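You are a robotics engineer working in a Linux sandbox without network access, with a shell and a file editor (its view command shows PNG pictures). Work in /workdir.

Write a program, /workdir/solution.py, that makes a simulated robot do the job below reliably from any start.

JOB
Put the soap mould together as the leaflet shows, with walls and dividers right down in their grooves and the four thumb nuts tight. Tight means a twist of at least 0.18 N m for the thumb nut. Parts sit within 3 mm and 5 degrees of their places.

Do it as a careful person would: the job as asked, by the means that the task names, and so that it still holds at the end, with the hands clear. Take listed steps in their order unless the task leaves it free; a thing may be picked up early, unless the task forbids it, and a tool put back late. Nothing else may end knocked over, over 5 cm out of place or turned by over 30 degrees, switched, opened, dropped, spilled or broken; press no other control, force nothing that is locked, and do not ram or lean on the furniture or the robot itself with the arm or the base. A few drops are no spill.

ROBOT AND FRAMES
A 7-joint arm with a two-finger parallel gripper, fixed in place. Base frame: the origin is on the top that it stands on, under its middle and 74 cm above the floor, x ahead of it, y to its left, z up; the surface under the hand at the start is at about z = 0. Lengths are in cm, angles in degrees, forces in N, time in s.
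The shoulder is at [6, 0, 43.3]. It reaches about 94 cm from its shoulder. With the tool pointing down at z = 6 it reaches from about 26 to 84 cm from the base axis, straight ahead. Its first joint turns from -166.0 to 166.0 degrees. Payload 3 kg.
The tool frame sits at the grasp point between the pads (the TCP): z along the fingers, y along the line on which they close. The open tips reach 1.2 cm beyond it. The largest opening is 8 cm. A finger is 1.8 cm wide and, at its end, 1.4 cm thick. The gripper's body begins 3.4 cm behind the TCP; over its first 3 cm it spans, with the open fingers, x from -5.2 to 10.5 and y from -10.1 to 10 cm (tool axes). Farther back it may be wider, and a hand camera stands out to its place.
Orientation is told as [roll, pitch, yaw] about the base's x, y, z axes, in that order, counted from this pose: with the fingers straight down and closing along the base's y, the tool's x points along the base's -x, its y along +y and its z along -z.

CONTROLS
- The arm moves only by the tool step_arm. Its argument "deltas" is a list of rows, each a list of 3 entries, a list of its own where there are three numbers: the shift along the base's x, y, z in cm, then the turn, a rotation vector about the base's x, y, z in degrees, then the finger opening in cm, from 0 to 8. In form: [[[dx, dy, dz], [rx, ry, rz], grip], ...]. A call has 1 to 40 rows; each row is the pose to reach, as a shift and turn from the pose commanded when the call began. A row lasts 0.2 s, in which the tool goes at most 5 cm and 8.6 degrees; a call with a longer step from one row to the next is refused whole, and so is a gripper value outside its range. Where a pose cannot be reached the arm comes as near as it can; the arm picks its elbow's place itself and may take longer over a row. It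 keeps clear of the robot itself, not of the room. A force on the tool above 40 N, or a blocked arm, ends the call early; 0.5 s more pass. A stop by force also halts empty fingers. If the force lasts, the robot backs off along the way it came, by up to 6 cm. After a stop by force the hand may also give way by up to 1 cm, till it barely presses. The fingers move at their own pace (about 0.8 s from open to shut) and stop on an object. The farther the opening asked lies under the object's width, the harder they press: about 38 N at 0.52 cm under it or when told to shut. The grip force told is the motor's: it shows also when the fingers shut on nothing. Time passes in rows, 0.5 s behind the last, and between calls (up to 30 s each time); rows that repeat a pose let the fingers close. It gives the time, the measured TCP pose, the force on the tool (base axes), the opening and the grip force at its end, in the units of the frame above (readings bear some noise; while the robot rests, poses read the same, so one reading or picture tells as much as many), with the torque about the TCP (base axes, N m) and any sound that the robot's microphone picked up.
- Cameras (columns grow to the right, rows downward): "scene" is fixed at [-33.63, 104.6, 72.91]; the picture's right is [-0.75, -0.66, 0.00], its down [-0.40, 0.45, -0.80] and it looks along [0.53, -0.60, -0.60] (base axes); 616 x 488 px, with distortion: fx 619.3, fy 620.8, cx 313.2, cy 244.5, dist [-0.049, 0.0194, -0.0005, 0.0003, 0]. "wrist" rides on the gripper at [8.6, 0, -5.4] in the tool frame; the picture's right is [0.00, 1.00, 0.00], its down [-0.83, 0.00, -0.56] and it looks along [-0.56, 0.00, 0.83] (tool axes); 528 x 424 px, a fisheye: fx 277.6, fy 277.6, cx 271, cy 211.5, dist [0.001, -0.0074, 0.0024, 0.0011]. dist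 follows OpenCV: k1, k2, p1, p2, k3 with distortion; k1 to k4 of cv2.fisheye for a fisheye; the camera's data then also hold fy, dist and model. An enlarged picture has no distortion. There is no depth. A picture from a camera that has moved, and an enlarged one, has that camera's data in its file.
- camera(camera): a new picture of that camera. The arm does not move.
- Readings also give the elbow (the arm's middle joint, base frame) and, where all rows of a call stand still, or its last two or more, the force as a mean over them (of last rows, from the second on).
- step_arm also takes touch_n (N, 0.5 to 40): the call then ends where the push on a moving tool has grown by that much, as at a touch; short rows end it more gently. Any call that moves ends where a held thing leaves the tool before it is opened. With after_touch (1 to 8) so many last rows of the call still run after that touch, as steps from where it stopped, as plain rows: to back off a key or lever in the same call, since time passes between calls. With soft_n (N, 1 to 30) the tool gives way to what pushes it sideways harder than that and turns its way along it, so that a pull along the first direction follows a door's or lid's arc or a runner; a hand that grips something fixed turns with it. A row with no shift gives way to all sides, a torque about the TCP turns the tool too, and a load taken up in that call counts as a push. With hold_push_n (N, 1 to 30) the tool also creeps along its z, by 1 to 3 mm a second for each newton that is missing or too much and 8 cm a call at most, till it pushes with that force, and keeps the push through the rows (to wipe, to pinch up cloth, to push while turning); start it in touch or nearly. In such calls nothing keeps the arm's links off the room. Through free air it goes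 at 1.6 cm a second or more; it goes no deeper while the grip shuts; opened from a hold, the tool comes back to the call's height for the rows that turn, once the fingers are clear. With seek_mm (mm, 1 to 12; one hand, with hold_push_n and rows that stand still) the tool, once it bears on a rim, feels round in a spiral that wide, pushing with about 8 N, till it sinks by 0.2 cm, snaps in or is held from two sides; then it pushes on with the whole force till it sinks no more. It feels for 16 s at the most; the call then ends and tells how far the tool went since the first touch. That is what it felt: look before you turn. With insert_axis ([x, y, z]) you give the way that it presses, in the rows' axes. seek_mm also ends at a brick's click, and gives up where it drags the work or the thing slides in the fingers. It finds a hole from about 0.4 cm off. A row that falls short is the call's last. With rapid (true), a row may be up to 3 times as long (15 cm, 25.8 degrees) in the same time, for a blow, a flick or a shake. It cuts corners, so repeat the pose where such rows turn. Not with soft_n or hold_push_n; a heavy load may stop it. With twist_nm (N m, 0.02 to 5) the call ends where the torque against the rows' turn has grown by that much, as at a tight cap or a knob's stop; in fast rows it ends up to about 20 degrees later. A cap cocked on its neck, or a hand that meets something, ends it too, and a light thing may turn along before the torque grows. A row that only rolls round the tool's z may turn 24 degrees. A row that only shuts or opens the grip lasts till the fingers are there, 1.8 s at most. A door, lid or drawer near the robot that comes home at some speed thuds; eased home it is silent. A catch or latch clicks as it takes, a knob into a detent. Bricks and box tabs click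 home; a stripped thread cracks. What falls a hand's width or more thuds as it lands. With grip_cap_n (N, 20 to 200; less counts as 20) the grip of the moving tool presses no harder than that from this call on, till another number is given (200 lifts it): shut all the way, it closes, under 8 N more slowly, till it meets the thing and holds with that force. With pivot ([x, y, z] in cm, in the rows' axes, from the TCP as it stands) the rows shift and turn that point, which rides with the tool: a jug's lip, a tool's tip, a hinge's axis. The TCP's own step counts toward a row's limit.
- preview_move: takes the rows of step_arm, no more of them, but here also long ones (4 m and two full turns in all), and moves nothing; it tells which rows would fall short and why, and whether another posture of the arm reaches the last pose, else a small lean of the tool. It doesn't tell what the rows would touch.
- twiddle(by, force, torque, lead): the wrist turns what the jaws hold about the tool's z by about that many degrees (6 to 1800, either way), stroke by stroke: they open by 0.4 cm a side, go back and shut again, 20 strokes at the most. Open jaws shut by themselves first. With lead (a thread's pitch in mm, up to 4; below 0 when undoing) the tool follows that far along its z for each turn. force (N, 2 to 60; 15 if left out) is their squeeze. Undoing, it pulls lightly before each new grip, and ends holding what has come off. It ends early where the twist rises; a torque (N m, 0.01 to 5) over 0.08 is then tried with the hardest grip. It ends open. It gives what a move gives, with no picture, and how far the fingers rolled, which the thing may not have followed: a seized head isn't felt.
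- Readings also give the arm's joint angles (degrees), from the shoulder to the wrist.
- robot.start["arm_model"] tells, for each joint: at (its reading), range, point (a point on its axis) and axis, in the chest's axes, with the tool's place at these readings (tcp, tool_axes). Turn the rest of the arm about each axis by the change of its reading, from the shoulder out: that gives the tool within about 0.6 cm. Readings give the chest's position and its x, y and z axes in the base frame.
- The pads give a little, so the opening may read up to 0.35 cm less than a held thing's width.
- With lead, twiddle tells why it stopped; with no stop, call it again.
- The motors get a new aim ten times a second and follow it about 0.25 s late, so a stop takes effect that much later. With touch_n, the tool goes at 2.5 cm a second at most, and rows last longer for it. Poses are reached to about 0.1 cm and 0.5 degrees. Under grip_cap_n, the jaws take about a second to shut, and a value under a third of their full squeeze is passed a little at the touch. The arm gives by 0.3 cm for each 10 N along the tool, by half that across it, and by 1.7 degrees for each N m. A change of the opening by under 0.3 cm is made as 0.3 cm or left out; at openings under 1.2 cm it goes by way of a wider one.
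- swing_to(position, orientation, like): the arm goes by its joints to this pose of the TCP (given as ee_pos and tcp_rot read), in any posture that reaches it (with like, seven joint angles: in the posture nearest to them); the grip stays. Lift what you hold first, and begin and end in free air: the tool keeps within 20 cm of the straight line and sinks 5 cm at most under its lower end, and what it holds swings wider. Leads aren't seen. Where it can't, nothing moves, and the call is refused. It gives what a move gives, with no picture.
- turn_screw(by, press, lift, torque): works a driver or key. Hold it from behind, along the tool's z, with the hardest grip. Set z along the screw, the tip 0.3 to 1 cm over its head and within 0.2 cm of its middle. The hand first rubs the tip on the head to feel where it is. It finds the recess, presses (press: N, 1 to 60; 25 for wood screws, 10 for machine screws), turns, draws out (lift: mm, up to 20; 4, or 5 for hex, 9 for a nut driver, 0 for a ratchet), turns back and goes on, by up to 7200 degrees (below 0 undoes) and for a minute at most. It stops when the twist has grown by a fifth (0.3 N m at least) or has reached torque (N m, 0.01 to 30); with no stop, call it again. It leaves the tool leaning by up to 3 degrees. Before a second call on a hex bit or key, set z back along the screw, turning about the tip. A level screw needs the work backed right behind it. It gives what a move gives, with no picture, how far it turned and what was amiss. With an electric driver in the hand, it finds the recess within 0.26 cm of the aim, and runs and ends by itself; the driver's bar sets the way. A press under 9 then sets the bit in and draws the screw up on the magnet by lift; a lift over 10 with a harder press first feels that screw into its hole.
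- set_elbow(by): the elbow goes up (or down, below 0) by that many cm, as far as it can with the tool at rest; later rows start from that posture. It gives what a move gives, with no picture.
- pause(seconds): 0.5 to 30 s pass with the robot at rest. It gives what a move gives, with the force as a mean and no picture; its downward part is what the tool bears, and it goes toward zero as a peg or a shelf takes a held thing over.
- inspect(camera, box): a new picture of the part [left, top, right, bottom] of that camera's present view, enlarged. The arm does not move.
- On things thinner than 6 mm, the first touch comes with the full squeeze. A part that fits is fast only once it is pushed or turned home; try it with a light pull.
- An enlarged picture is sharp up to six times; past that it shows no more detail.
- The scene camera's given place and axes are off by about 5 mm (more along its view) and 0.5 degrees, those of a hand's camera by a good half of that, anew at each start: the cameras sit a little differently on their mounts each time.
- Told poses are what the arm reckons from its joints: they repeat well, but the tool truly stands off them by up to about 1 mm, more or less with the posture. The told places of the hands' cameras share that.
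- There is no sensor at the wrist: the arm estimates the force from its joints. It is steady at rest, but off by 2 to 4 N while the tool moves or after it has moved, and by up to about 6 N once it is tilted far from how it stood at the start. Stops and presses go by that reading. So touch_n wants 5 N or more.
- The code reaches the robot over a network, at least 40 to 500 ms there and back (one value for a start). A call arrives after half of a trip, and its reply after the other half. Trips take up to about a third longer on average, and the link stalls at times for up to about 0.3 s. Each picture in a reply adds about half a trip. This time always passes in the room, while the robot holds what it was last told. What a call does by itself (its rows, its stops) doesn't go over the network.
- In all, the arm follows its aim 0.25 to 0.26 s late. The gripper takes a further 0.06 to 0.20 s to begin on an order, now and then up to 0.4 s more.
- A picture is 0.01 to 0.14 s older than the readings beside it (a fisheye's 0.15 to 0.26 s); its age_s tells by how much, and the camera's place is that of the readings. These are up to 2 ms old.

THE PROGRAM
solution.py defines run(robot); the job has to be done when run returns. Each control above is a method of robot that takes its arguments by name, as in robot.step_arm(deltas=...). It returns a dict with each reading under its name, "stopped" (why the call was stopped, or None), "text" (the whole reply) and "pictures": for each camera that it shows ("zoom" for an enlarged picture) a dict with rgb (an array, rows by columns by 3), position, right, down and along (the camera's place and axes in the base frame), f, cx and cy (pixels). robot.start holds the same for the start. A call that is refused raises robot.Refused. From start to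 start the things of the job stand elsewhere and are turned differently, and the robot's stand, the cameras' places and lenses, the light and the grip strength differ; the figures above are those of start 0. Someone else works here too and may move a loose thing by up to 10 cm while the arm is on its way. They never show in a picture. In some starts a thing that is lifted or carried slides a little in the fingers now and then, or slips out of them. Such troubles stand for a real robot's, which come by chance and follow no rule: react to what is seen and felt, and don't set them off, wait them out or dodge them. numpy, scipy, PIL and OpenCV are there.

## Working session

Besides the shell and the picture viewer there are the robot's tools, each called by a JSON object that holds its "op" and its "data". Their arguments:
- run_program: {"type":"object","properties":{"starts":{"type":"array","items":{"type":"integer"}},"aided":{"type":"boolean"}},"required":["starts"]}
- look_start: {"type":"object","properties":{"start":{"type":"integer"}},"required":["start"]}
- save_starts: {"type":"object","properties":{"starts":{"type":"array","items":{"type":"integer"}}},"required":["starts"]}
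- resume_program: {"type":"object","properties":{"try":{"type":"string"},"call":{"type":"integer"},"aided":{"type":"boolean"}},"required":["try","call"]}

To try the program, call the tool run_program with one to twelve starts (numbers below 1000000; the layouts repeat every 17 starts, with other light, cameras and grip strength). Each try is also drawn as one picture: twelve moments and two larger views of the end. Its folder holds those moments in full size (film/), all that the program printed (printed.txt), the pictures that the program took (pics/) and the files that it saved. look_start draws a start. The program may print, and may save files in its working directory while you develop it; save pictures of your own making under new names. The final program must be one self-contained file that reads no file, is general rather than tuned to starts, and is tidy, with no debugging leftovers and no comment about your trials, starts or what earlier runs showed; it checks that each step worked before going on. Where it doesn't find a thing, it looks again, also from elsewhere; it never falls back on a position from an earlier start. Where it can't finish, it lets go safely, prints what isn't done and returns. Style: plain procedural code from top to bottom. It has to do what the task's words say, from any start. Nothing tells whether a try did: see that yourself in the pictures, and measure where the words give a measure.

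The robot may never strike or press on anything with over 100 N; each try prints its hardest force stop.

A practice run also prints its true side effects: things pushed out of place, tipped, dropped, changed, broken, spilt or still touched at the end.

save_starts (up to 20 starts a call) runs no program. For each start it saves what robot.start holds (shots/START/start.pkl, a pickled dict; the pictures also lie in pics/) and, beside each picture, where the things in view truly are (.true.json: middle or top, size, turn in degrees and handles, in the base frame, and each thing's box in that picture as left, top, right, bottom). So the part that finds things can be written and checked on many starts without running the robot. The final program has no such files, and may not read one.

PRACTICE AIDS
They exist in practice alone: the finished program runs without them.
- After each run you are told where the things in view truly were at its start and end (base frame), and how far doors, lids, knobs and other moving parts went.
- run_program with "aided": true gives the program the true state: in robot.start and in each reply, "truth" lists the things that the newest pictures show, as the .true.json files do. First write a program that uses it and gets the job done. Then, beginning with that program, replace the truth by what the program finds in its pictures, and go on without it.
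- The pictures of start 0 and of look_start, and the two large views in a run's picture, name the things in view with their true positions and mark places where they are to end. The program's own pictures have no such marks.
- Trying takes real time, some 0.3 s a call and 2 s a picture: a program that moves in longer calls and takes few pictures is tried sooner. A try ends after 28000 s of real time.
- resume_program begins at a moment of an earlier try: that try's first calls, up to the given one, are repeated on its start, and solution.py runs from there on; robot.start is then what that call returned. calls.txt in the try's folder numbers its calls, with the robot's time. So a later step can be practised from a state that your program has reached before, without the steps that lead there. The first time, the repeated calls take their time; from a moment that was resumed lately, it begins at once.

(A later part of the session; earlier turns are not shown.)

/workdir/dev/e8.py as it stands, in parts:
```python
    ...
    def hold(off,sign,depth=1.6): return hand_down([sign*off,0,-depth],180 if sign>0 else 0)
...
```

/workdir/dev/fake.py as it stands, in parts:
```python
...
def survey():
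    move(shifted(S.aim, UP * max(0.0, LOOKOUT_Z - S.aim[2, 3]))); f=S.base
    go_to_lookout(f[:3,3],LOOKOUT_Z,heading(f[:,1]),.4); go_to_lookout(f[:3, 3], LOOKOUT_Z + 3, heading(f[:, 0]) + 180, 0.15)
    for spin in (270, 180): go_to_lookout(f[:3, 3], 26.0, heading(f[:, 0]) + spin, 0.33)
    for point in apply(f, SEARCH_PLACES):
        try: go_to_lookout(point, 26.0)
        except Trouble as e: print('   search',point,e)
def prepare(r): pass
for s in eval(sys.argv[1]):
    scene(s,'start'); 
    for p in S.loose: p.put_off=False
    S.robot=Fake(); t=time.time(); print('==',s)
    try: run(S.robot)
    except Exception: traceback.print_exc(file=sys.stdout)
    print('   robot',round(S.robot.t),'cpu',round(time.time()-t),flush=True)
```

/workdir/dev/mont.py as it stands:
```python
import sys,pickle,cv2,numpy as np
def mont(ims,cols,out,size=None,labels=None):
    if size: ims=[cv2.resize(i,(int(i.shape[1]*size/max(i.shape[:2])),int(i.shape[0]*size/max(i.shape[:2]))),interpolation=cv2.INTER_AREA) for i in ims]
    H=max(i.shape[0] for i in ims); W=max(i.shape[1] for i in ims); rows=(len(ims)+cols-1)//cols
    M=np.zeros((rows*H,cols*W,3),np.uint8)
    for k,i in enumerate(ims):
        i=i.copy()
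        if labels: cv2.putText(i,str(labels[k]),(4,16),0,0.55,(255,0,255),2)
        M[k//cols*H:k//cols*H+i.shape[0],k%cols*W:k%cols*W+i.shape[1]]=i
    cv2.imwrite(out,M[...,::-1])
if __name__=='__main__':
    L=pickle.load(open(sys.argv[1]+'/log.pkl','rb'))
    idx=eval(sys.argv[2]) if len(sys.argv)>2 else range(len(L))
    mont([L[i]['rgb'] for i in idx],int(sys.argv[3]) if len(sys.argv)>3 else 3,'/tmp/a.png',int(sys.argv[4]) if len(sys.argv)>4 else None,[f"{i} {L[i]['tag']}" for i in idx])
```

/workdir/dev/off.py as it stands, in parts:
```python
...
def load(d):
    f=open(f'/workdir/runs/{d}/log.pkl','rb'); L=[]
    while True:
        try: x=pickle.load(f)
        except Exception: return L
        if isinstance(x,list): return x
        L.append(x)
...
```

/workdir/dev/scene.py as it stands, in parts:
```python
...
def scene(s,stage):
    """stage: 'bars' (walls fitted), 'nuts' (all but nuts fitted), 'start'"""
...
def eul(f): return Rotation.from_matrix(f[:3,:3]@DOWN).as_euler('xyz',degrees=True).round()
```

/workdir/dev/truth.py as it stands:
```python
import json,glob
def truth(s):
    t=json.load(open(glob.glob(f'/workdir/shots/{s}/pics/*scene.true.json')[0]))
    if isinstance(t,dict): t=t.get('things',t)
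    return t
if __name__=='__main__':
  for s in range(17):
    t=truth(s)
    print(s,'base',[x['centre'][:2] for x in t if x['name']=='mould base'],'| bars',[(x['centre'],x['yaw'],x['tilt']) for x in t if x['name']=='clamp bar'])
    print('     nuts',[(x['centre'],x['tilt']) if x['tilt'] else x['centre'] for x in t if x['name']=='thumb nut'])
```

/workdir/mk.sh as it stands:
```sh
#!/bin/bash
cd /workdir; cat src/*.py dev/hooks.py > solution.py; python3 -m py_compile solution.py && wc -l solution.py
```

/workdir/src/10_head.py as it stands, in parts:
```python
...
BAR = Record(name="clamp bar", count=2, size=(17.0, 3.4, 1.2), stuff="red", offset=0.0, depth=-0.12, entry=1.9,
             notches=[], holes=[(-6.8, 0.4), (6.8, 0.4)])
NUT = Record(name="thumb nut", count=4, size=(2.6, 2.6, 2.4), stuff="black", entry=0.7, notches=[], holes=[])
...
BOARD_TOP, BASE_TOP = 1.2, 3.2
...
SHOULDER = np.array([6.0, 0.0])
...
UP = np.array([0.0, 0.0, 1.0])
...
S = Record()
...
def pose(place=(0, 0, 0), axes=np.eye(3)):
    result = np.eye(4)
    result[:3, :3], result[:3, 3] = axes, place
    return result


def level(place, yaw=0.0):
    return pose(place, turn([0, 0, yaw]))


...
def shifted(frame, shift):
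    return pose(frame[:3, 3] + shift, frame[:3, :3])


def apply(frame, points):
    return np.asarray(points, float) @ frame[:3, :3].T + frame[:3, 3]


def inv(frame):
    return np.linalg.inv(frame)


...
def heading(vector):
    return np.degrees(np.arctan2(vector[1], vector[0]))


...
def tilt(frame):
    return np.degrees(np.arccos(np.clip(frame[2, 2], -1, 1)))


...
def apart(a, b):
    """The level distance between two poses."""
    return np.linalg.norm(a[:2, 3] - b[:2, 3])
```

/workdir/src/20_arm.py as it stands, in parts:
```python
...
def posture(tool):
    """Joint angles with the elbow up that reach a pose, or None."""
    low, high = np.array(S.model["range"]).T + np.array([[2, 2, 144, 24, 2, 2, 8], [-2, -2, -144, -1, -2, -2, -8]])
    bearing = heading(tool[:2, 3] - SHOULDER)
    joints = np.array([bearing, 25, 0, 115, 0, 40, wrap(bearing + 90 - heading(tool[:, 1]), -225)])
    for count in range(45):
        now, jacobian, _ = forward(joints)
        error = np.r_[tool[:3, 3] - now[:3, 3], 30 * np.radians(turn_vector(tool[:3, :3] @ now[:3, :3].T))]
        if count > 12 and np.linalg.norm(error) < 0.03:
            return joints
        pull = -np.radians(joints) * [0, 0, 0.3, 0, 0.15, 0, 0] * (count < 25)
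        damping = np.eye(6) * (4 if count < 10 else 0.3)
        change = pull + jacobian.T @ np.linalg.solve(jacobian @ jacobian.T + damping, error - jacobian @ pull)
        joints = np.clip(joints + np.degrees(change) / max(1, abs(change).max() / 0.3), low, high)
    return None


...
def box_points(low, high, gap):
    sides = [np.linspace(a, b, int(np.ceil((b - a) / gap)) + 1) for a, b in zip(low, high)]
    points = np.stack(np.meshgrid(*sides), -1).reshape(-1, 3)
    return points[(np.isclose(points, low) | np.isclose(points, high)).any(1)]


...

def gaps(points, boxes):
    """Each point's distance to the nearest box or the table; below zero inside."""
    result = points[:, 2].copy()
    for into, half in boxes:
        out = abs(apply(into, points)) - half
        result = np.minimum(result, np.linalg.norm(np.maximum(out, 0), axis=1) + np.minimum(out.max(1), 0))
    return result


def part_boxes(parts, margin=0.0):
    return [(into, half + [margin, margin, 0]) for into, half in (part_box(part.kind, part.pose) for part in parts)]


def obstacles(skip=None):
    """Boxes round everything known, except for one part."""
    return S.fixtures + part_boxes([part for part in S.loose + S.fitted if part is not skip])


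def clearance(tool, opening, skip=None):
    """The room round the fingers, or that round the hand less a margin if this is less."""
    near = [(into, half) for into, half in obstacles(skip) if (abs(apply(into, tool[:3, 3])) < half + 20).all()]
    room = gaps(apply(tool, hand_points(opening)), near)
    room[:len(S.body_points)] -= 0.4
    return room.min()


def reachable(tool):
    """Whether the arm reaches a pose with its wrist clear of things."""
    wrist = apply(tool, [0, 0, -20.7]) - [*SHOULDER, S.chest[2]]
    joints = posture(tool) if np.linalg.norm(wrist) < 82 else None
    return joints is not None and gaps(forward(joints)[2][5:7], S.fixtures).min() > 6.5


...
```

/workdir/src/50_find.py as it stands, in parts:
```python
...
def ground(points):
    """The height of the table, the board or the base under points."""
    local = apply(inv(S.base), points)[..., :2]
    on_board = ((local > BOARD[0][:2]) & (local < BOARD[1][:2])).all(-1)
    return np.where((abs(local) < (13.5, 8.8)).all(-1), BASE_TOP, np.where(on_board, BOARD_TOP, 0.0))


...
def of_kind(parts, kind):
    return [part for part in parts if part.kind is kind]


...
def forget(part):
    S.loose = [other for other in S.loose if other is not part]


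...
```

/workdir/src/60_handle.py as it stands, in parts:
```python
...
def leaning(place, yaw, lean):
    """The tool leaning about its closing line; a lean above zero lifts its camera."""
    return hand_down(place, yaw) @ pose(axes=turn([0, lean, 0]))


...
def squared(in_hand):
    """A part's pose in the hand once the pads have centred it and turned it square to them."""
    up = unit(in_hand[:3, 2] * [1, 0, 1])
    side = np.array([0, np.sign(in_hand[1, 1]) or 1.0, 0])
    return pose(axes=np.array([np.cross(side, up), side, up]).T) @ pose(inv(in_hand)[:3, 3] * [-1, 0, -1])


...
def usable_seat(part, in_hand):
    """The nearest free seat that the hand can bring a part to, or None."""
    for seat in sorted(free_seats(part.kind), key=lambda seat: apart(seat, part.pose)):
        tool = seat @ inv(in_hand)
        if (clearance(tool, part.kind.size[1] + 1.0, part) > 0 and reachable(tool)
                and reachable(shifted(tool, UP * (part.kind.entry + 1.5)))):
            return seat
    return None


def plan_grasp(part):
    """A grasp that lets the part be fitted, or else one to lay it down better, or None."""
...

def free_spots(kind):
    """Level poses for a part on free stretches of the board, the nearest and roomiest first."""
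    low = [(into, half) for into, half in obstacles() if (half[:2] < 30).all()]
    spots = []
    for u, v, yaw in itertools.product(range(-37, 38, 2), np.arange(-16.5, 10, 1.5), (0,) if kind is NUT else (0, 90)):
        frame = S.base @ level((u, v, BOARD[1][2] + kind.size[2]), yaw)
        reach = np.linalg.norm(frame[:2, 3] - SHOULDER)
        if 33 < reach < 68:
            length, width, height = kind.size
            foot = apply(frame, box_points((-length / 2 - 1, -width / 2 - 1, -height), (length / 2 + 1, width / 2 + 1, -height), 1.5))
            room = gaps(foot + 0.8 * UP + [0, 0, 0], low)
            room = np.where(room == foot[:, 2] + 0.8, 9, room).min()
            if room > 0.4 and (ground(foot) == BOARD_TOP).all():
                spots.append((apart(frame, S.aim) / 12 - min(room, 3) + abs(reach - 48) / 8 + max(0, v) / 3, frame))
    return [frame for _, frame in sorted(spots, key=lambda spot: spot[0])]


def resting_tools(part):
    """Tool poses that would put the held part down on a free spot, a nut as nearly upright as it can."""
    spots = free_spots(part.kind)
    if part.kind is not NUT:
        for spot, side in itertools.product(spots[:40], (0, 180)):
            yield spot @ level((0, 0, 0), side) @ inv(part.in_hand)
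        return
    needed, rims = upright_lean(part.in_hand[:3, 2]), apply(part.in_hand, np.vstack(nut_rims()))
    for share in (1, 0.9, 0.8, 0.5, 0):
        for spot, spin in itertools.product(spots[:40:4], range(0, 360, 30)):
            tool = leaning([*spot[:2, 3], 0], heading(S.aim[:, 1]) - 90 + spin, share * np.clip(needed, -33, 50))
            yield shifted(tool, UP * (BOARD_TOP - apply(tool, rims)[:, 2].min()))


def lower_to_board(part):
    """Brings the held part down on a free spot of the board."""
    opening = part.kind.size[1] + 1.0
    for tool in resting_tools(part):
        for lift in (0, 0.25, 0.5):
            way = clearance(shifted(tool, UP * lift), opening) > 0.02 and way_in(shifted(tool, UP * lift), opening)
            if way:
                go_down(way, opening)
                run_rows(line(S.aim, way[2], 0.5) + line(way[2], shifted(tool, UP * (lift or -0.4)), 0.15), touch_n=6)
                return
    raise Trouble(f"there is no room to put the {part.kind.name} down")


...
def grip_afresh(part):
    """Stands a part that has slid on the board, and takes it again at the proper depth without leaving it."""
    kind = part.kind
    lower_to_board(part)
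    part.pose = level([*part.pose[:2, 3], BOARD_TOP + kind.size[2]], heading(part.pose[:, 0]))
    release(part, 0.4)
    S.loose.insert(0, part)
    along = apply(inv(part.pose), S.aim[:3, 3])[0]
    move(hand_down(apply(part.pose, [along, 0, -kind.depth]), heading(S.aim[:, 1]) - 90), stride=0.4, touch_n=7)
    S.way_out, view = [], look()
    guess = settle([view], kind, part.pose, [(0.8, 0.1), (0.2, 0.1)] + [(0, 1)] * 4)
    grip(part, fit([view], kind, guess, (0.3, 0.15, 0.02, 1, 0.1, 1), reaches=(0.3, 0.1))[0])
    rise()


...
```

```bash
cd /workdir; python3 - <<'E'
def sub(f,a,b,n=1):
    s=open(f).read(); assert s.count(a)>=1,(f,a); open(f,'w').write(s.replace(a,b,n))
sub('src/20_arm.py',"            return joints\n","            return joints if low[6] < joints[6] < high[6] else None\n")
sub('src/60_handle.py',"""        if (clearance(tool, part.kind.size[1] + 1.0, part) > 0 and reachable(tool)
                and reachable(shifted(tool, UP * (part.kind.entry + 1.5)))):
""","""        above = shifted(tool, UP * (part.kind.entry + 2.5))
        if clearance(tool, part.kind.size[1] + 1.0, part) > 0 and reachable(tool) and reachable(above):
""")
sub('dev/fake.py',"def prepare(r): pass","""def prepare(r): pass
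_p=print; NP=[0]
def print(*a,**k):
    if str(a[0]).startswith('Trying'):
        NP[0]+=1
        if NP[0]>3: raise SystemError('too many')
    _p(*a,**k)""")
sub('dev/fake.py',"    except Exception: traceback","    except SystemError: pass\n    except Exception: traceback")
sub('dev/fake.py',"print('==',s)","print('==',s); NP[0]=0")
sub('dev/fake.py',"print('   search',point,e)","pass")
E
python3 -c "
import pickle;print(pickle.load(open('shots/0/start.pkl','rb'))['arm_model']['range'])"
(OMP_NUM_THREADS=1 timeout 570 python3 dev/fake.py "[1,3,6,8,0,2,4,5,7]" > /tmp/f1.txt 2>&1 & OMP_NUM_THREADS=1 timeout 570 python3 dev/fake.py "[14,10,15,13,9,11,12,16]" >/tmp/f2.txt 2>&1; wait); cat /tmp/f1.txt /tmp/f2.txt | cut -c1-130| head -120
```

```text
[[-164.0, 164.0], [-99.0, 99.0], [-164.0, 164.0], [6.0, 174.0], [-164.0, 164.0], [-33.0, 179.0], [-209.0, 119.0]]
== 1
    UNREACHABLE [27.7 19.8 15.5][180.   0. 152.] rise
    laid [19.5 46.   3.6][ 0.  0. 90.]
    UNREACHABLE [27.7 19.8 15.5][180.   0. -38.] rise
    UNREACHABLE [27.7 19.8 15.5][180.   0. -38.] go_down
The mould is put together.
   robot 1470 cpu 19
== 3
    laid [19.5 57.   2.7][  0.   0. -90.]
    laid [18.1 46.9  3.6][ -0.  -0. -45.]
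The mould is put together.
   robot 1500 cpu 16
== 6
    laid [56.  19.5  2.7][  0.   0. 180.]
    laid [49.4 18.3  3.7][  0.   9. 150.]
The mould is put together.
   robot 1501 cpu 22
== 8
    laid [19.5 57.   2.7][  0.   0. -90.]
    laid [21.  37.   3.8][ 0.  0. 30.]
The mould is put together.
   robot 1500 cpu 23
== 0
    laid [19.5 56.   2.4][  0.  -0. -90.]
The mould is put together.
   robot 1469 cpu 15
== 2
    laid [19.5 62.   2.4][  0.  -0. -90.]
    laid [19.5 46.   3.6][0. 0. 0.]
The mould is put together.
   robot 1507 cpu 20
== 4
    laid [19.5 55.   2.4][  0.   0. -90.]
    laid [19.5 55.   2.4][  0.   0. -90.]
    laid [19.5 45.   3.6][ 0.  0. 15.]
The mould is put together.
   robot 1535 cpu 39
== 5
    laid [19.5 66.   2.4][ 0. -0. 90.]
    laid [18.  54.   4.1][ 0. -2. 30.]
The mould is put together.
   robot 1506 cpu 34
== 7
Trying again: there is no room to put the clamp bar down.
Trying again: there is no room to put the clamp bar down.
Trying again: there is no room to put the clamp bar down.
   robot 354 cpu 14
== 14
    laid [18.9 45.5  2.5][-180.  -82.  -60.]
    laid [18.4 46.5  3.5][  0.  48. -52.]
    laid [18.1 46.8  3.8][ -0.  20. -52.]
    laid [18.2 46.7  3.8][  0.  12. -52.]
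    laid [19.4 45.1  3.6][  0.   0. 135.]
The mould is put together.
   robot 1621 cpu 34
== 10
    laid [19.5 51.   2.4][ -0.  -0. -90.]
    laid [19.9 44.6  3.3][ -0.  57. -43.]
    laid [19.9 44.7  3.8][  0.  28. -35.]
    laid [19.9 44.7  3.8][  0.  28. -35.]
    laid [19.9 44.7  3.8][ -0.  28. -35.]
    laid [19.9 44.7  3.8][  0.  28. -35.]
    laid [19.9 44.7  3.8][ -0.  28. -35.]
    laid [19.9 44.7  3.8][  0.  28. -35.]
    laid [19.9 44.7  3.8][ -0.  28. -35.]
    laid [19.9 44.7  3.8][  0.  28. -35.]
    laid [19.9 44.7  3.8][ -0.  28. -35.]
    laid [19.9 44.7  3.8][  0.  28. -35.]
    laid [19.9 44.7  3.8][ -0.  28. -35.]
    laid [19.9 44.7  3.8][  0.  28. -35.]
    laid [19.9 44.7  3.8][ -0.  28. -35.]
    laid [19.9 44.7  3.8][  0.  28. -35.]
    laid [19.9 44.7  3.8][ -0.  28. -35.]
    laid [19.9 44.7  3.8][  0.  28. -35.]
    laid [19.9 44.7  3.8][ -0.  28. -35.]
    laid [19.9 44.7  3.8][  0.  28. -35.]
    laid [19.9 44.7  3.8][ -0.  28. -35.]
    laid [19.9 44.7  3.8][  0.  28. -35.]
    laid [19.9 44.7  3.8][ -0.  28. -35.]
Not finished: not every thumb nut is in its place.
   robot 2057 cpu 77
== 15
    laid [19.5 58.   2.4][ 0.  0. 90.]
    laid [17.7 58.   3.6][   0.    0. -173.]
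The mould is put together.
   robot 1506 cpu 30
== 13
    laid [43.5  9.   2.7][  0.   0. -90.]
    laid [19.5 57.   2.4][ 0.  0. 90.]
    laid [19.5 45.   3.6][  0.   0. -15.]
The mould is put together.
   robot 1544 cpu 36
== 9
    laid [19.5 60.   2.4][ -0.  -0. -90.]
The mould is put together.
   robot 1465 cpu 20
== 11
    laid [22.5 63.   2.7][  0.   0. -90.]
    laid [19.5 45.   3.6][ 0.  0. 15.]
The mould is put together.
   robot 1498 cpu 16
== 12
The mould is put together.
   robot 1420 cpu 13
== 16
    laid [18.  54.   2.4][  0.  -0. -90.]
    laid [19.5 46.   3.6][0. 0. 0.]
The mould is put together.
   robot 1508 cpu 22
```

```bash
cd /workdir; python3 - <<'E'
def sub(f,a,b,n=1):
    s=open(f).read(); assert s.count(a)>=1,(f,a); open(f,'w').write(s.replace(a,b,n))
sub('src/60_handle.py',"""        for spot, spin in itertools.product(spots[:40:4], range(0, 360, 30)):
            tool = leaning([*spot[:2, 3], 0], heading(S.aim[:, 1]) - 90 + spin, share * np.clip(needed, -33, 50))
            yield shifted(tool, UP * (BOARD_TOP - apply(tool, rims)[:, 2].min()))
""","""        for spot, spin in itertools.product(spots[:120:5], range(0, 360, 30)):
            tool = leaning([*spot[:2, 3], 0], heading(S.aim[:, 1]) - 90 + spin, share * np.clip(needed, -33, 50))
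            nut = tool @ part.in_hand
            regrasps = [leaning(spot[:3, 3], heading(nut[:, 2]) + side, lean) for side, lean in ((0, 45), (180, -32))]
            if tilt(nut) < 12 or not share or any(clearance(hand, 3.6) > 0.3 and reachable(hand) for hand in regrasps):
                yield shifted(tool, UP * (BOARD_TOP - apply(tool, rims)[:, 2].min()))
""")
E
cat > /tmp/d.py <<'E'
exec(open('dev/off.py').read()); exec(open('dev/scene.py').read())
for s in (7,4,13,3):
  scene(s,'bars')
  for p in of_kind(S.loose,BAR):
    g=plan_grasp(p); T=p.pose@g.hold; print(s,p.pose[:3,3],tilt(p.pose),g.ready,g.hold[:3,3],eul(g.hold),posture(T))
    if g.ready: continue
    L=list(S.loose); forget(p); p.in_hand=squared(inv(g.hold)); S.aim=T
    sp=free_spots(BAR); print(len(sp),[ (round(clearance(shifted(x@inv(p.in_hand),UP*l),4.4),2)) for x in sp[:2] for l in(0,.25,.5)])
    print([i for i,x in enumerate(sp) for sd in(0,180) if reachable(x@level((0,0,0),sd)@inv(p.in_hand))][:30])
    S.loose=L
E
python3 /tmp/d.py
```

```text
7 [36.5 77.5  2.4] 0.0 False [0.  0.  0.4] [   0.   38. -152.] [  78.75   90.71  -19.39   39.62  -23.5    28.42 -106.28]
21 [-1.35, -1.35, -1.35, -1.19, -1.19, -1.19]
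[0, 1, 2, 3, 4, 5, 6, 7, 8, 9, 10, 11, 12, 13, 14, 15, 16, 17, 18, 19, 20]
7 [37.9  -0.27  2.06] 17.861417114992197 True [0.   0.   0.54] [  0. -12.  -0.] [-44.14  50.67  19.79 158.46 -16.3  -28.55 -24.01]
4 [32.9 75.4  2.4] 0.0 False [-0.    0.    0.42] [  0. -25. 160.] [ 62.21  88.74  11.33  35.92  16.68  49.12 -83.56]
37 [0.15, 0.4, 0.51, 0.15, 0.4, 0.65]
[0, 0, 1, 1, 2, 2, 3, 3, 4, 4, 5, 5, 6, 6, 7, 7, 8, 8, 9, 9, 10, 10, 11, 12, 13, 14, 15, 16, 17, 17]
4 [34.4  -5.68  1.78] 23.578178478201835 False [ 0.   -0.    0.37] [-10.   0.   0.] [-42.26  42.64  17.7  159.33  -0.13 -14.04 -28.25]
37 [-0.6, -0.6, -0.6, -0.35, -0.35, -0.35]
[0, 0, 1, 1, 2, 2, 3, 3, 4, 4, 5, 5, 6, 6, 7, 7, 8, 8, 9, 9, 10, 10, 11, 11, 12, 12, 13, 13, 14, 14]
13 [37.   77.08  2.18] 13.362950946669436 False [ 6.75 -0.    0.24] [-0. 38. -0.] [  85.01   86.33  -16.73   42.64  -24.9    49.45 -102.71]
34 [-0.94, -0.91, -0.91, -1.0, -1.0, -1.0]
[12, 13, 14, 15, 16, 17, 31, 32, 33]
13 [35.2  -6.53  2.13] 6.2165947873095355 True [0.   0.   0.12] [ 0.  0. -0.] [ -27.17   40.8     8.54  159.15   -0.77  -17.39 -119.85]
3 [31.7  76.79  2.24] 14.197159600803216 False [0.   0.   0.24] [   0.   38. -168.] [  81.45   91.28  -15.34   34.33  -21.99   45.24 -117.45]
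35 [-0.06, 0.19, 0.44, -0.06, 0.19, 0.44]
[0, 1, 2, 3, 4, 5, 6, 7, 8, 9, 10, 11, 12, 13, 14, 15, 16, 17, 18, 19, 20, 21, 21, 22, 23, 24, 25, 25, 26, 27]
3 [39.8 -1.4  2.4] 0.0 True [-0.    0.    0.12] [0. 0. 0.] [ -2.37  39.43  -0.   154.77  -0.   -14.2   -1.37]
```

```bash
cd /workdir; python3 - <<'E'
def sub(f,a,b,n=1):
    s=open(f).read(); assert s.count(a)>=1,(f,a); open(f,'w').write(s.replace(a,b,n))
s=open('src/60_handle.py').read()
i=s.index('def free_spots'); j=s.index('def resting_tools')
s=s[:i]+'''def free_spots(kind):
    """Level poses for a part on free stretches of the board or the table, the nearest and roomiest first."""
    things = [(into, half) for into, half in obstacles() if (half[:2] < 30).all()]
    corner = np.array([kind.size[0] / 2 + 1, kind.size[1] / 2 + 1, 0])
    outline, spots = box_points(-corner, corner, 1.5), []
    yaws = (0,) if kind is NUT else (0, 90, 45, -45)
    for u, v, yaw in itertools.product(range(-37, 38, 2), np.arange(-28.5, 10, 1.5), yaws):
        frame = S.base @ level((u, v, 0), yaw)
        reach, foot = np.linalg.norm(frame[:2, 3] - SHOULDER), apply(frame, outline)
        if 33 < reach < 68 and np.ptp(ground(foot)) == 0:
            floor = ground(foot[0])
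            room = min(3.0, box_gaps(foot + UP * (floor + 0.8 - BASE_TOP), things).min())
            if room > 0.4:
                cost = apart(frame, S.aim) / 12 - room + abs(reach - 48) / 8 + max(0, v) / 3 + (floor < BOARD_TOP)
                spots.append((cost, shifted(frame, UP * (floor + kind.size[2] - BASE_TOP))))
    return [frame for _, frame in sorted(spots, key=lambda spot: spot[0])]


'''+s[j:]
open('src/60_handle.py','w').write(s)
sub('src/60_handle.py',"itertools.product(spots[:40], (0, 180))","itertools.product(spots, (0, 180))")
sub('src/60_handle.py',"spots[:120:5]","spots[:150:6]")
sub('src/60_handle.py',"UP * (BOARD_TOP - apply(tool, rims)","UP * (ground(spot[:3, 3]) - apply(tool, rims)")
sub('src/60_handle.py',"part.pose = level([*part.pose[:2, 3], BOARD_TOP + kind.size[2]]","part.pose = level([*part.pose[:2, 3], ground(part.pose[:3, 3]) + kind.size[2]]")
sub('src/60_handle.py','''def lower_to_board(part):
    """Brings the held part down on a free spot of the board."""''','''def lower_to_rest(part):
    """Brings the held part down on a free spot."""''')
sub('src/60_handle.py',"lower_to_board(","lower_to_rest(",5)
sub('src/20_arm.py','''def gaps(points, boxes):
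    """Each point's distance to the nearest box or the table; below zero inside."""
    result = points[:, 2].copy()
''','''def box_gaps(points, boxes):
    """Each point's distance to the nearest box; below zero inside."""
    result = np.full(len(points), 99.0)
''')
sub('src/20_arm.py','''def part_boxes(''','''def gaps(points, boxes):
    """Each point's distance to the nearest box or the table."""
    return np.minimum(points[:, 2], box_gaps(points, boxes))


def part_boxes(''')
E
(OMP_NUM_THREADS=1 timeout 570 python3 dev/fake.py "[1,3,6,8,0,2,4,5,7]" > /tmp/f1.txt 2>&1 & OMP_NUM_THREADS=1 timeout 570 python3 dev/fake.py "[14,10,15,13,9,11,12,16]" >/tmp/f2.txt 2>&1; wait); cat /tmp/f1.txt /tmp/f2.txt | grep -v "put together" | sed 's/  */ /g' | cut -c1-90| tr '\n' ' ' | sed 's/==/\n==/g' | cut -c1-400
```

```text
== 1  UNREACHABLE [27.7 19.8 15.5][180. 0. 152.] rise  laid [18. 46. 3.6][ 0. 0. 90.]  UNREACHABLE [27.7 19.8 15.5][180. 0. -38.] rise  UNREACHABLE [27.7 19.8 15.5][180. 0. -38.] go_down  robot 1470 cpu 19 
== 3  laid [18. 59. 2.6][ 0. 0. -90.]  laid [18.1 46.9 3.6][ -0. -0. -45.]  robot 1500 cpu 20 
== 6  laid [62. 18. 2.6][ 0. 0. 180.]  laid [49.4 18.3 3.7][ 0. 9. 150.]  robot 1501 cpu 23 
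== 8  laid [18. 59. 2.6][ 0. 0. -90.]  laid [ 7.5 47. 2.4][ 0. 0. -90.]  robot 1501 cpu 28 
== 0  laid [19.5 56. 2.4][ 0. -0. -90.]  robot 1469 cpu 17 
== 2  laid [18. 64. 2.4][ 0. -0. -90.]  laid [19.5 46. 3.6][0. 0. 0.]  robot 1507 cpu 23 
== 4  laid [19.5 63. 2.4][ 0. 0. -90.]  laid [ 6. 47. 1.2][ 0. 0. -90.]  laid [18. 45. 3.6][ 0. 0. 15.]  robot 1535 cpu 46 
== 5  laid [ 9. 48. 1.2][ -0. -0. -90.]  laid [ 7.5 48. 2.4][ 0. -0. 60.]  robot 1514 cpu 27 
== 7  laid [ 6. 56. 1.2][ 0. -0. -135.]  robot 1469 cpu 17 
== 14  laid [13.7 49. 1.3][180. -82. -0.]  laid [12.6 47. 2.5][ 0. 32. 0.]  laid [18.3 47. 3.7][-0. 4. 0.]  laid [17.9 45.1 3.6][ 0. 0. 135.]  robot 1581 cpu 33 
== 10  laid [18. 51. 2.4][ -0. -0. -90.]  laid [12.6 38.9 2.3][ 0. 57. -13.]  laid [ 9.4 46.9 2.6][ 0. 12. -13.]  robot 1538 cpu 26 
== 15  laid [18. 60. 2.4][ 0. 0. 90.]  laid [ 7.3 47.8 2.4][ 0. 0. -143.]  robot 1507 cpu 24 
== 13  laid [10.5 49. 1.5][ 0. 0. 90.]  laid [18. 45. 3.6][ 0. 0. -45.]  robot 1497 cpu 26 
== 9  laid [18. 62. 2.6][ 0. 0. -90.]  robot 1465 cpu 20 
== 11  laid [ 9. 49. 1.7][ 0. 0. 90.]  laid [18. 45. 3.6][ 0. 0. 15.]  robot 1499 cpu 22 
== 12  robot 1420 cpu 16 
== 16  laid [18. 66. 2.4][-0. -0. 90.]  laid [19.5 46. 3.6][0. 0. 0.]  robot 1505 cpu 29 
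```

```bash
cd /workdir; ./mk.sh
```

```text
1667 solution.py
```

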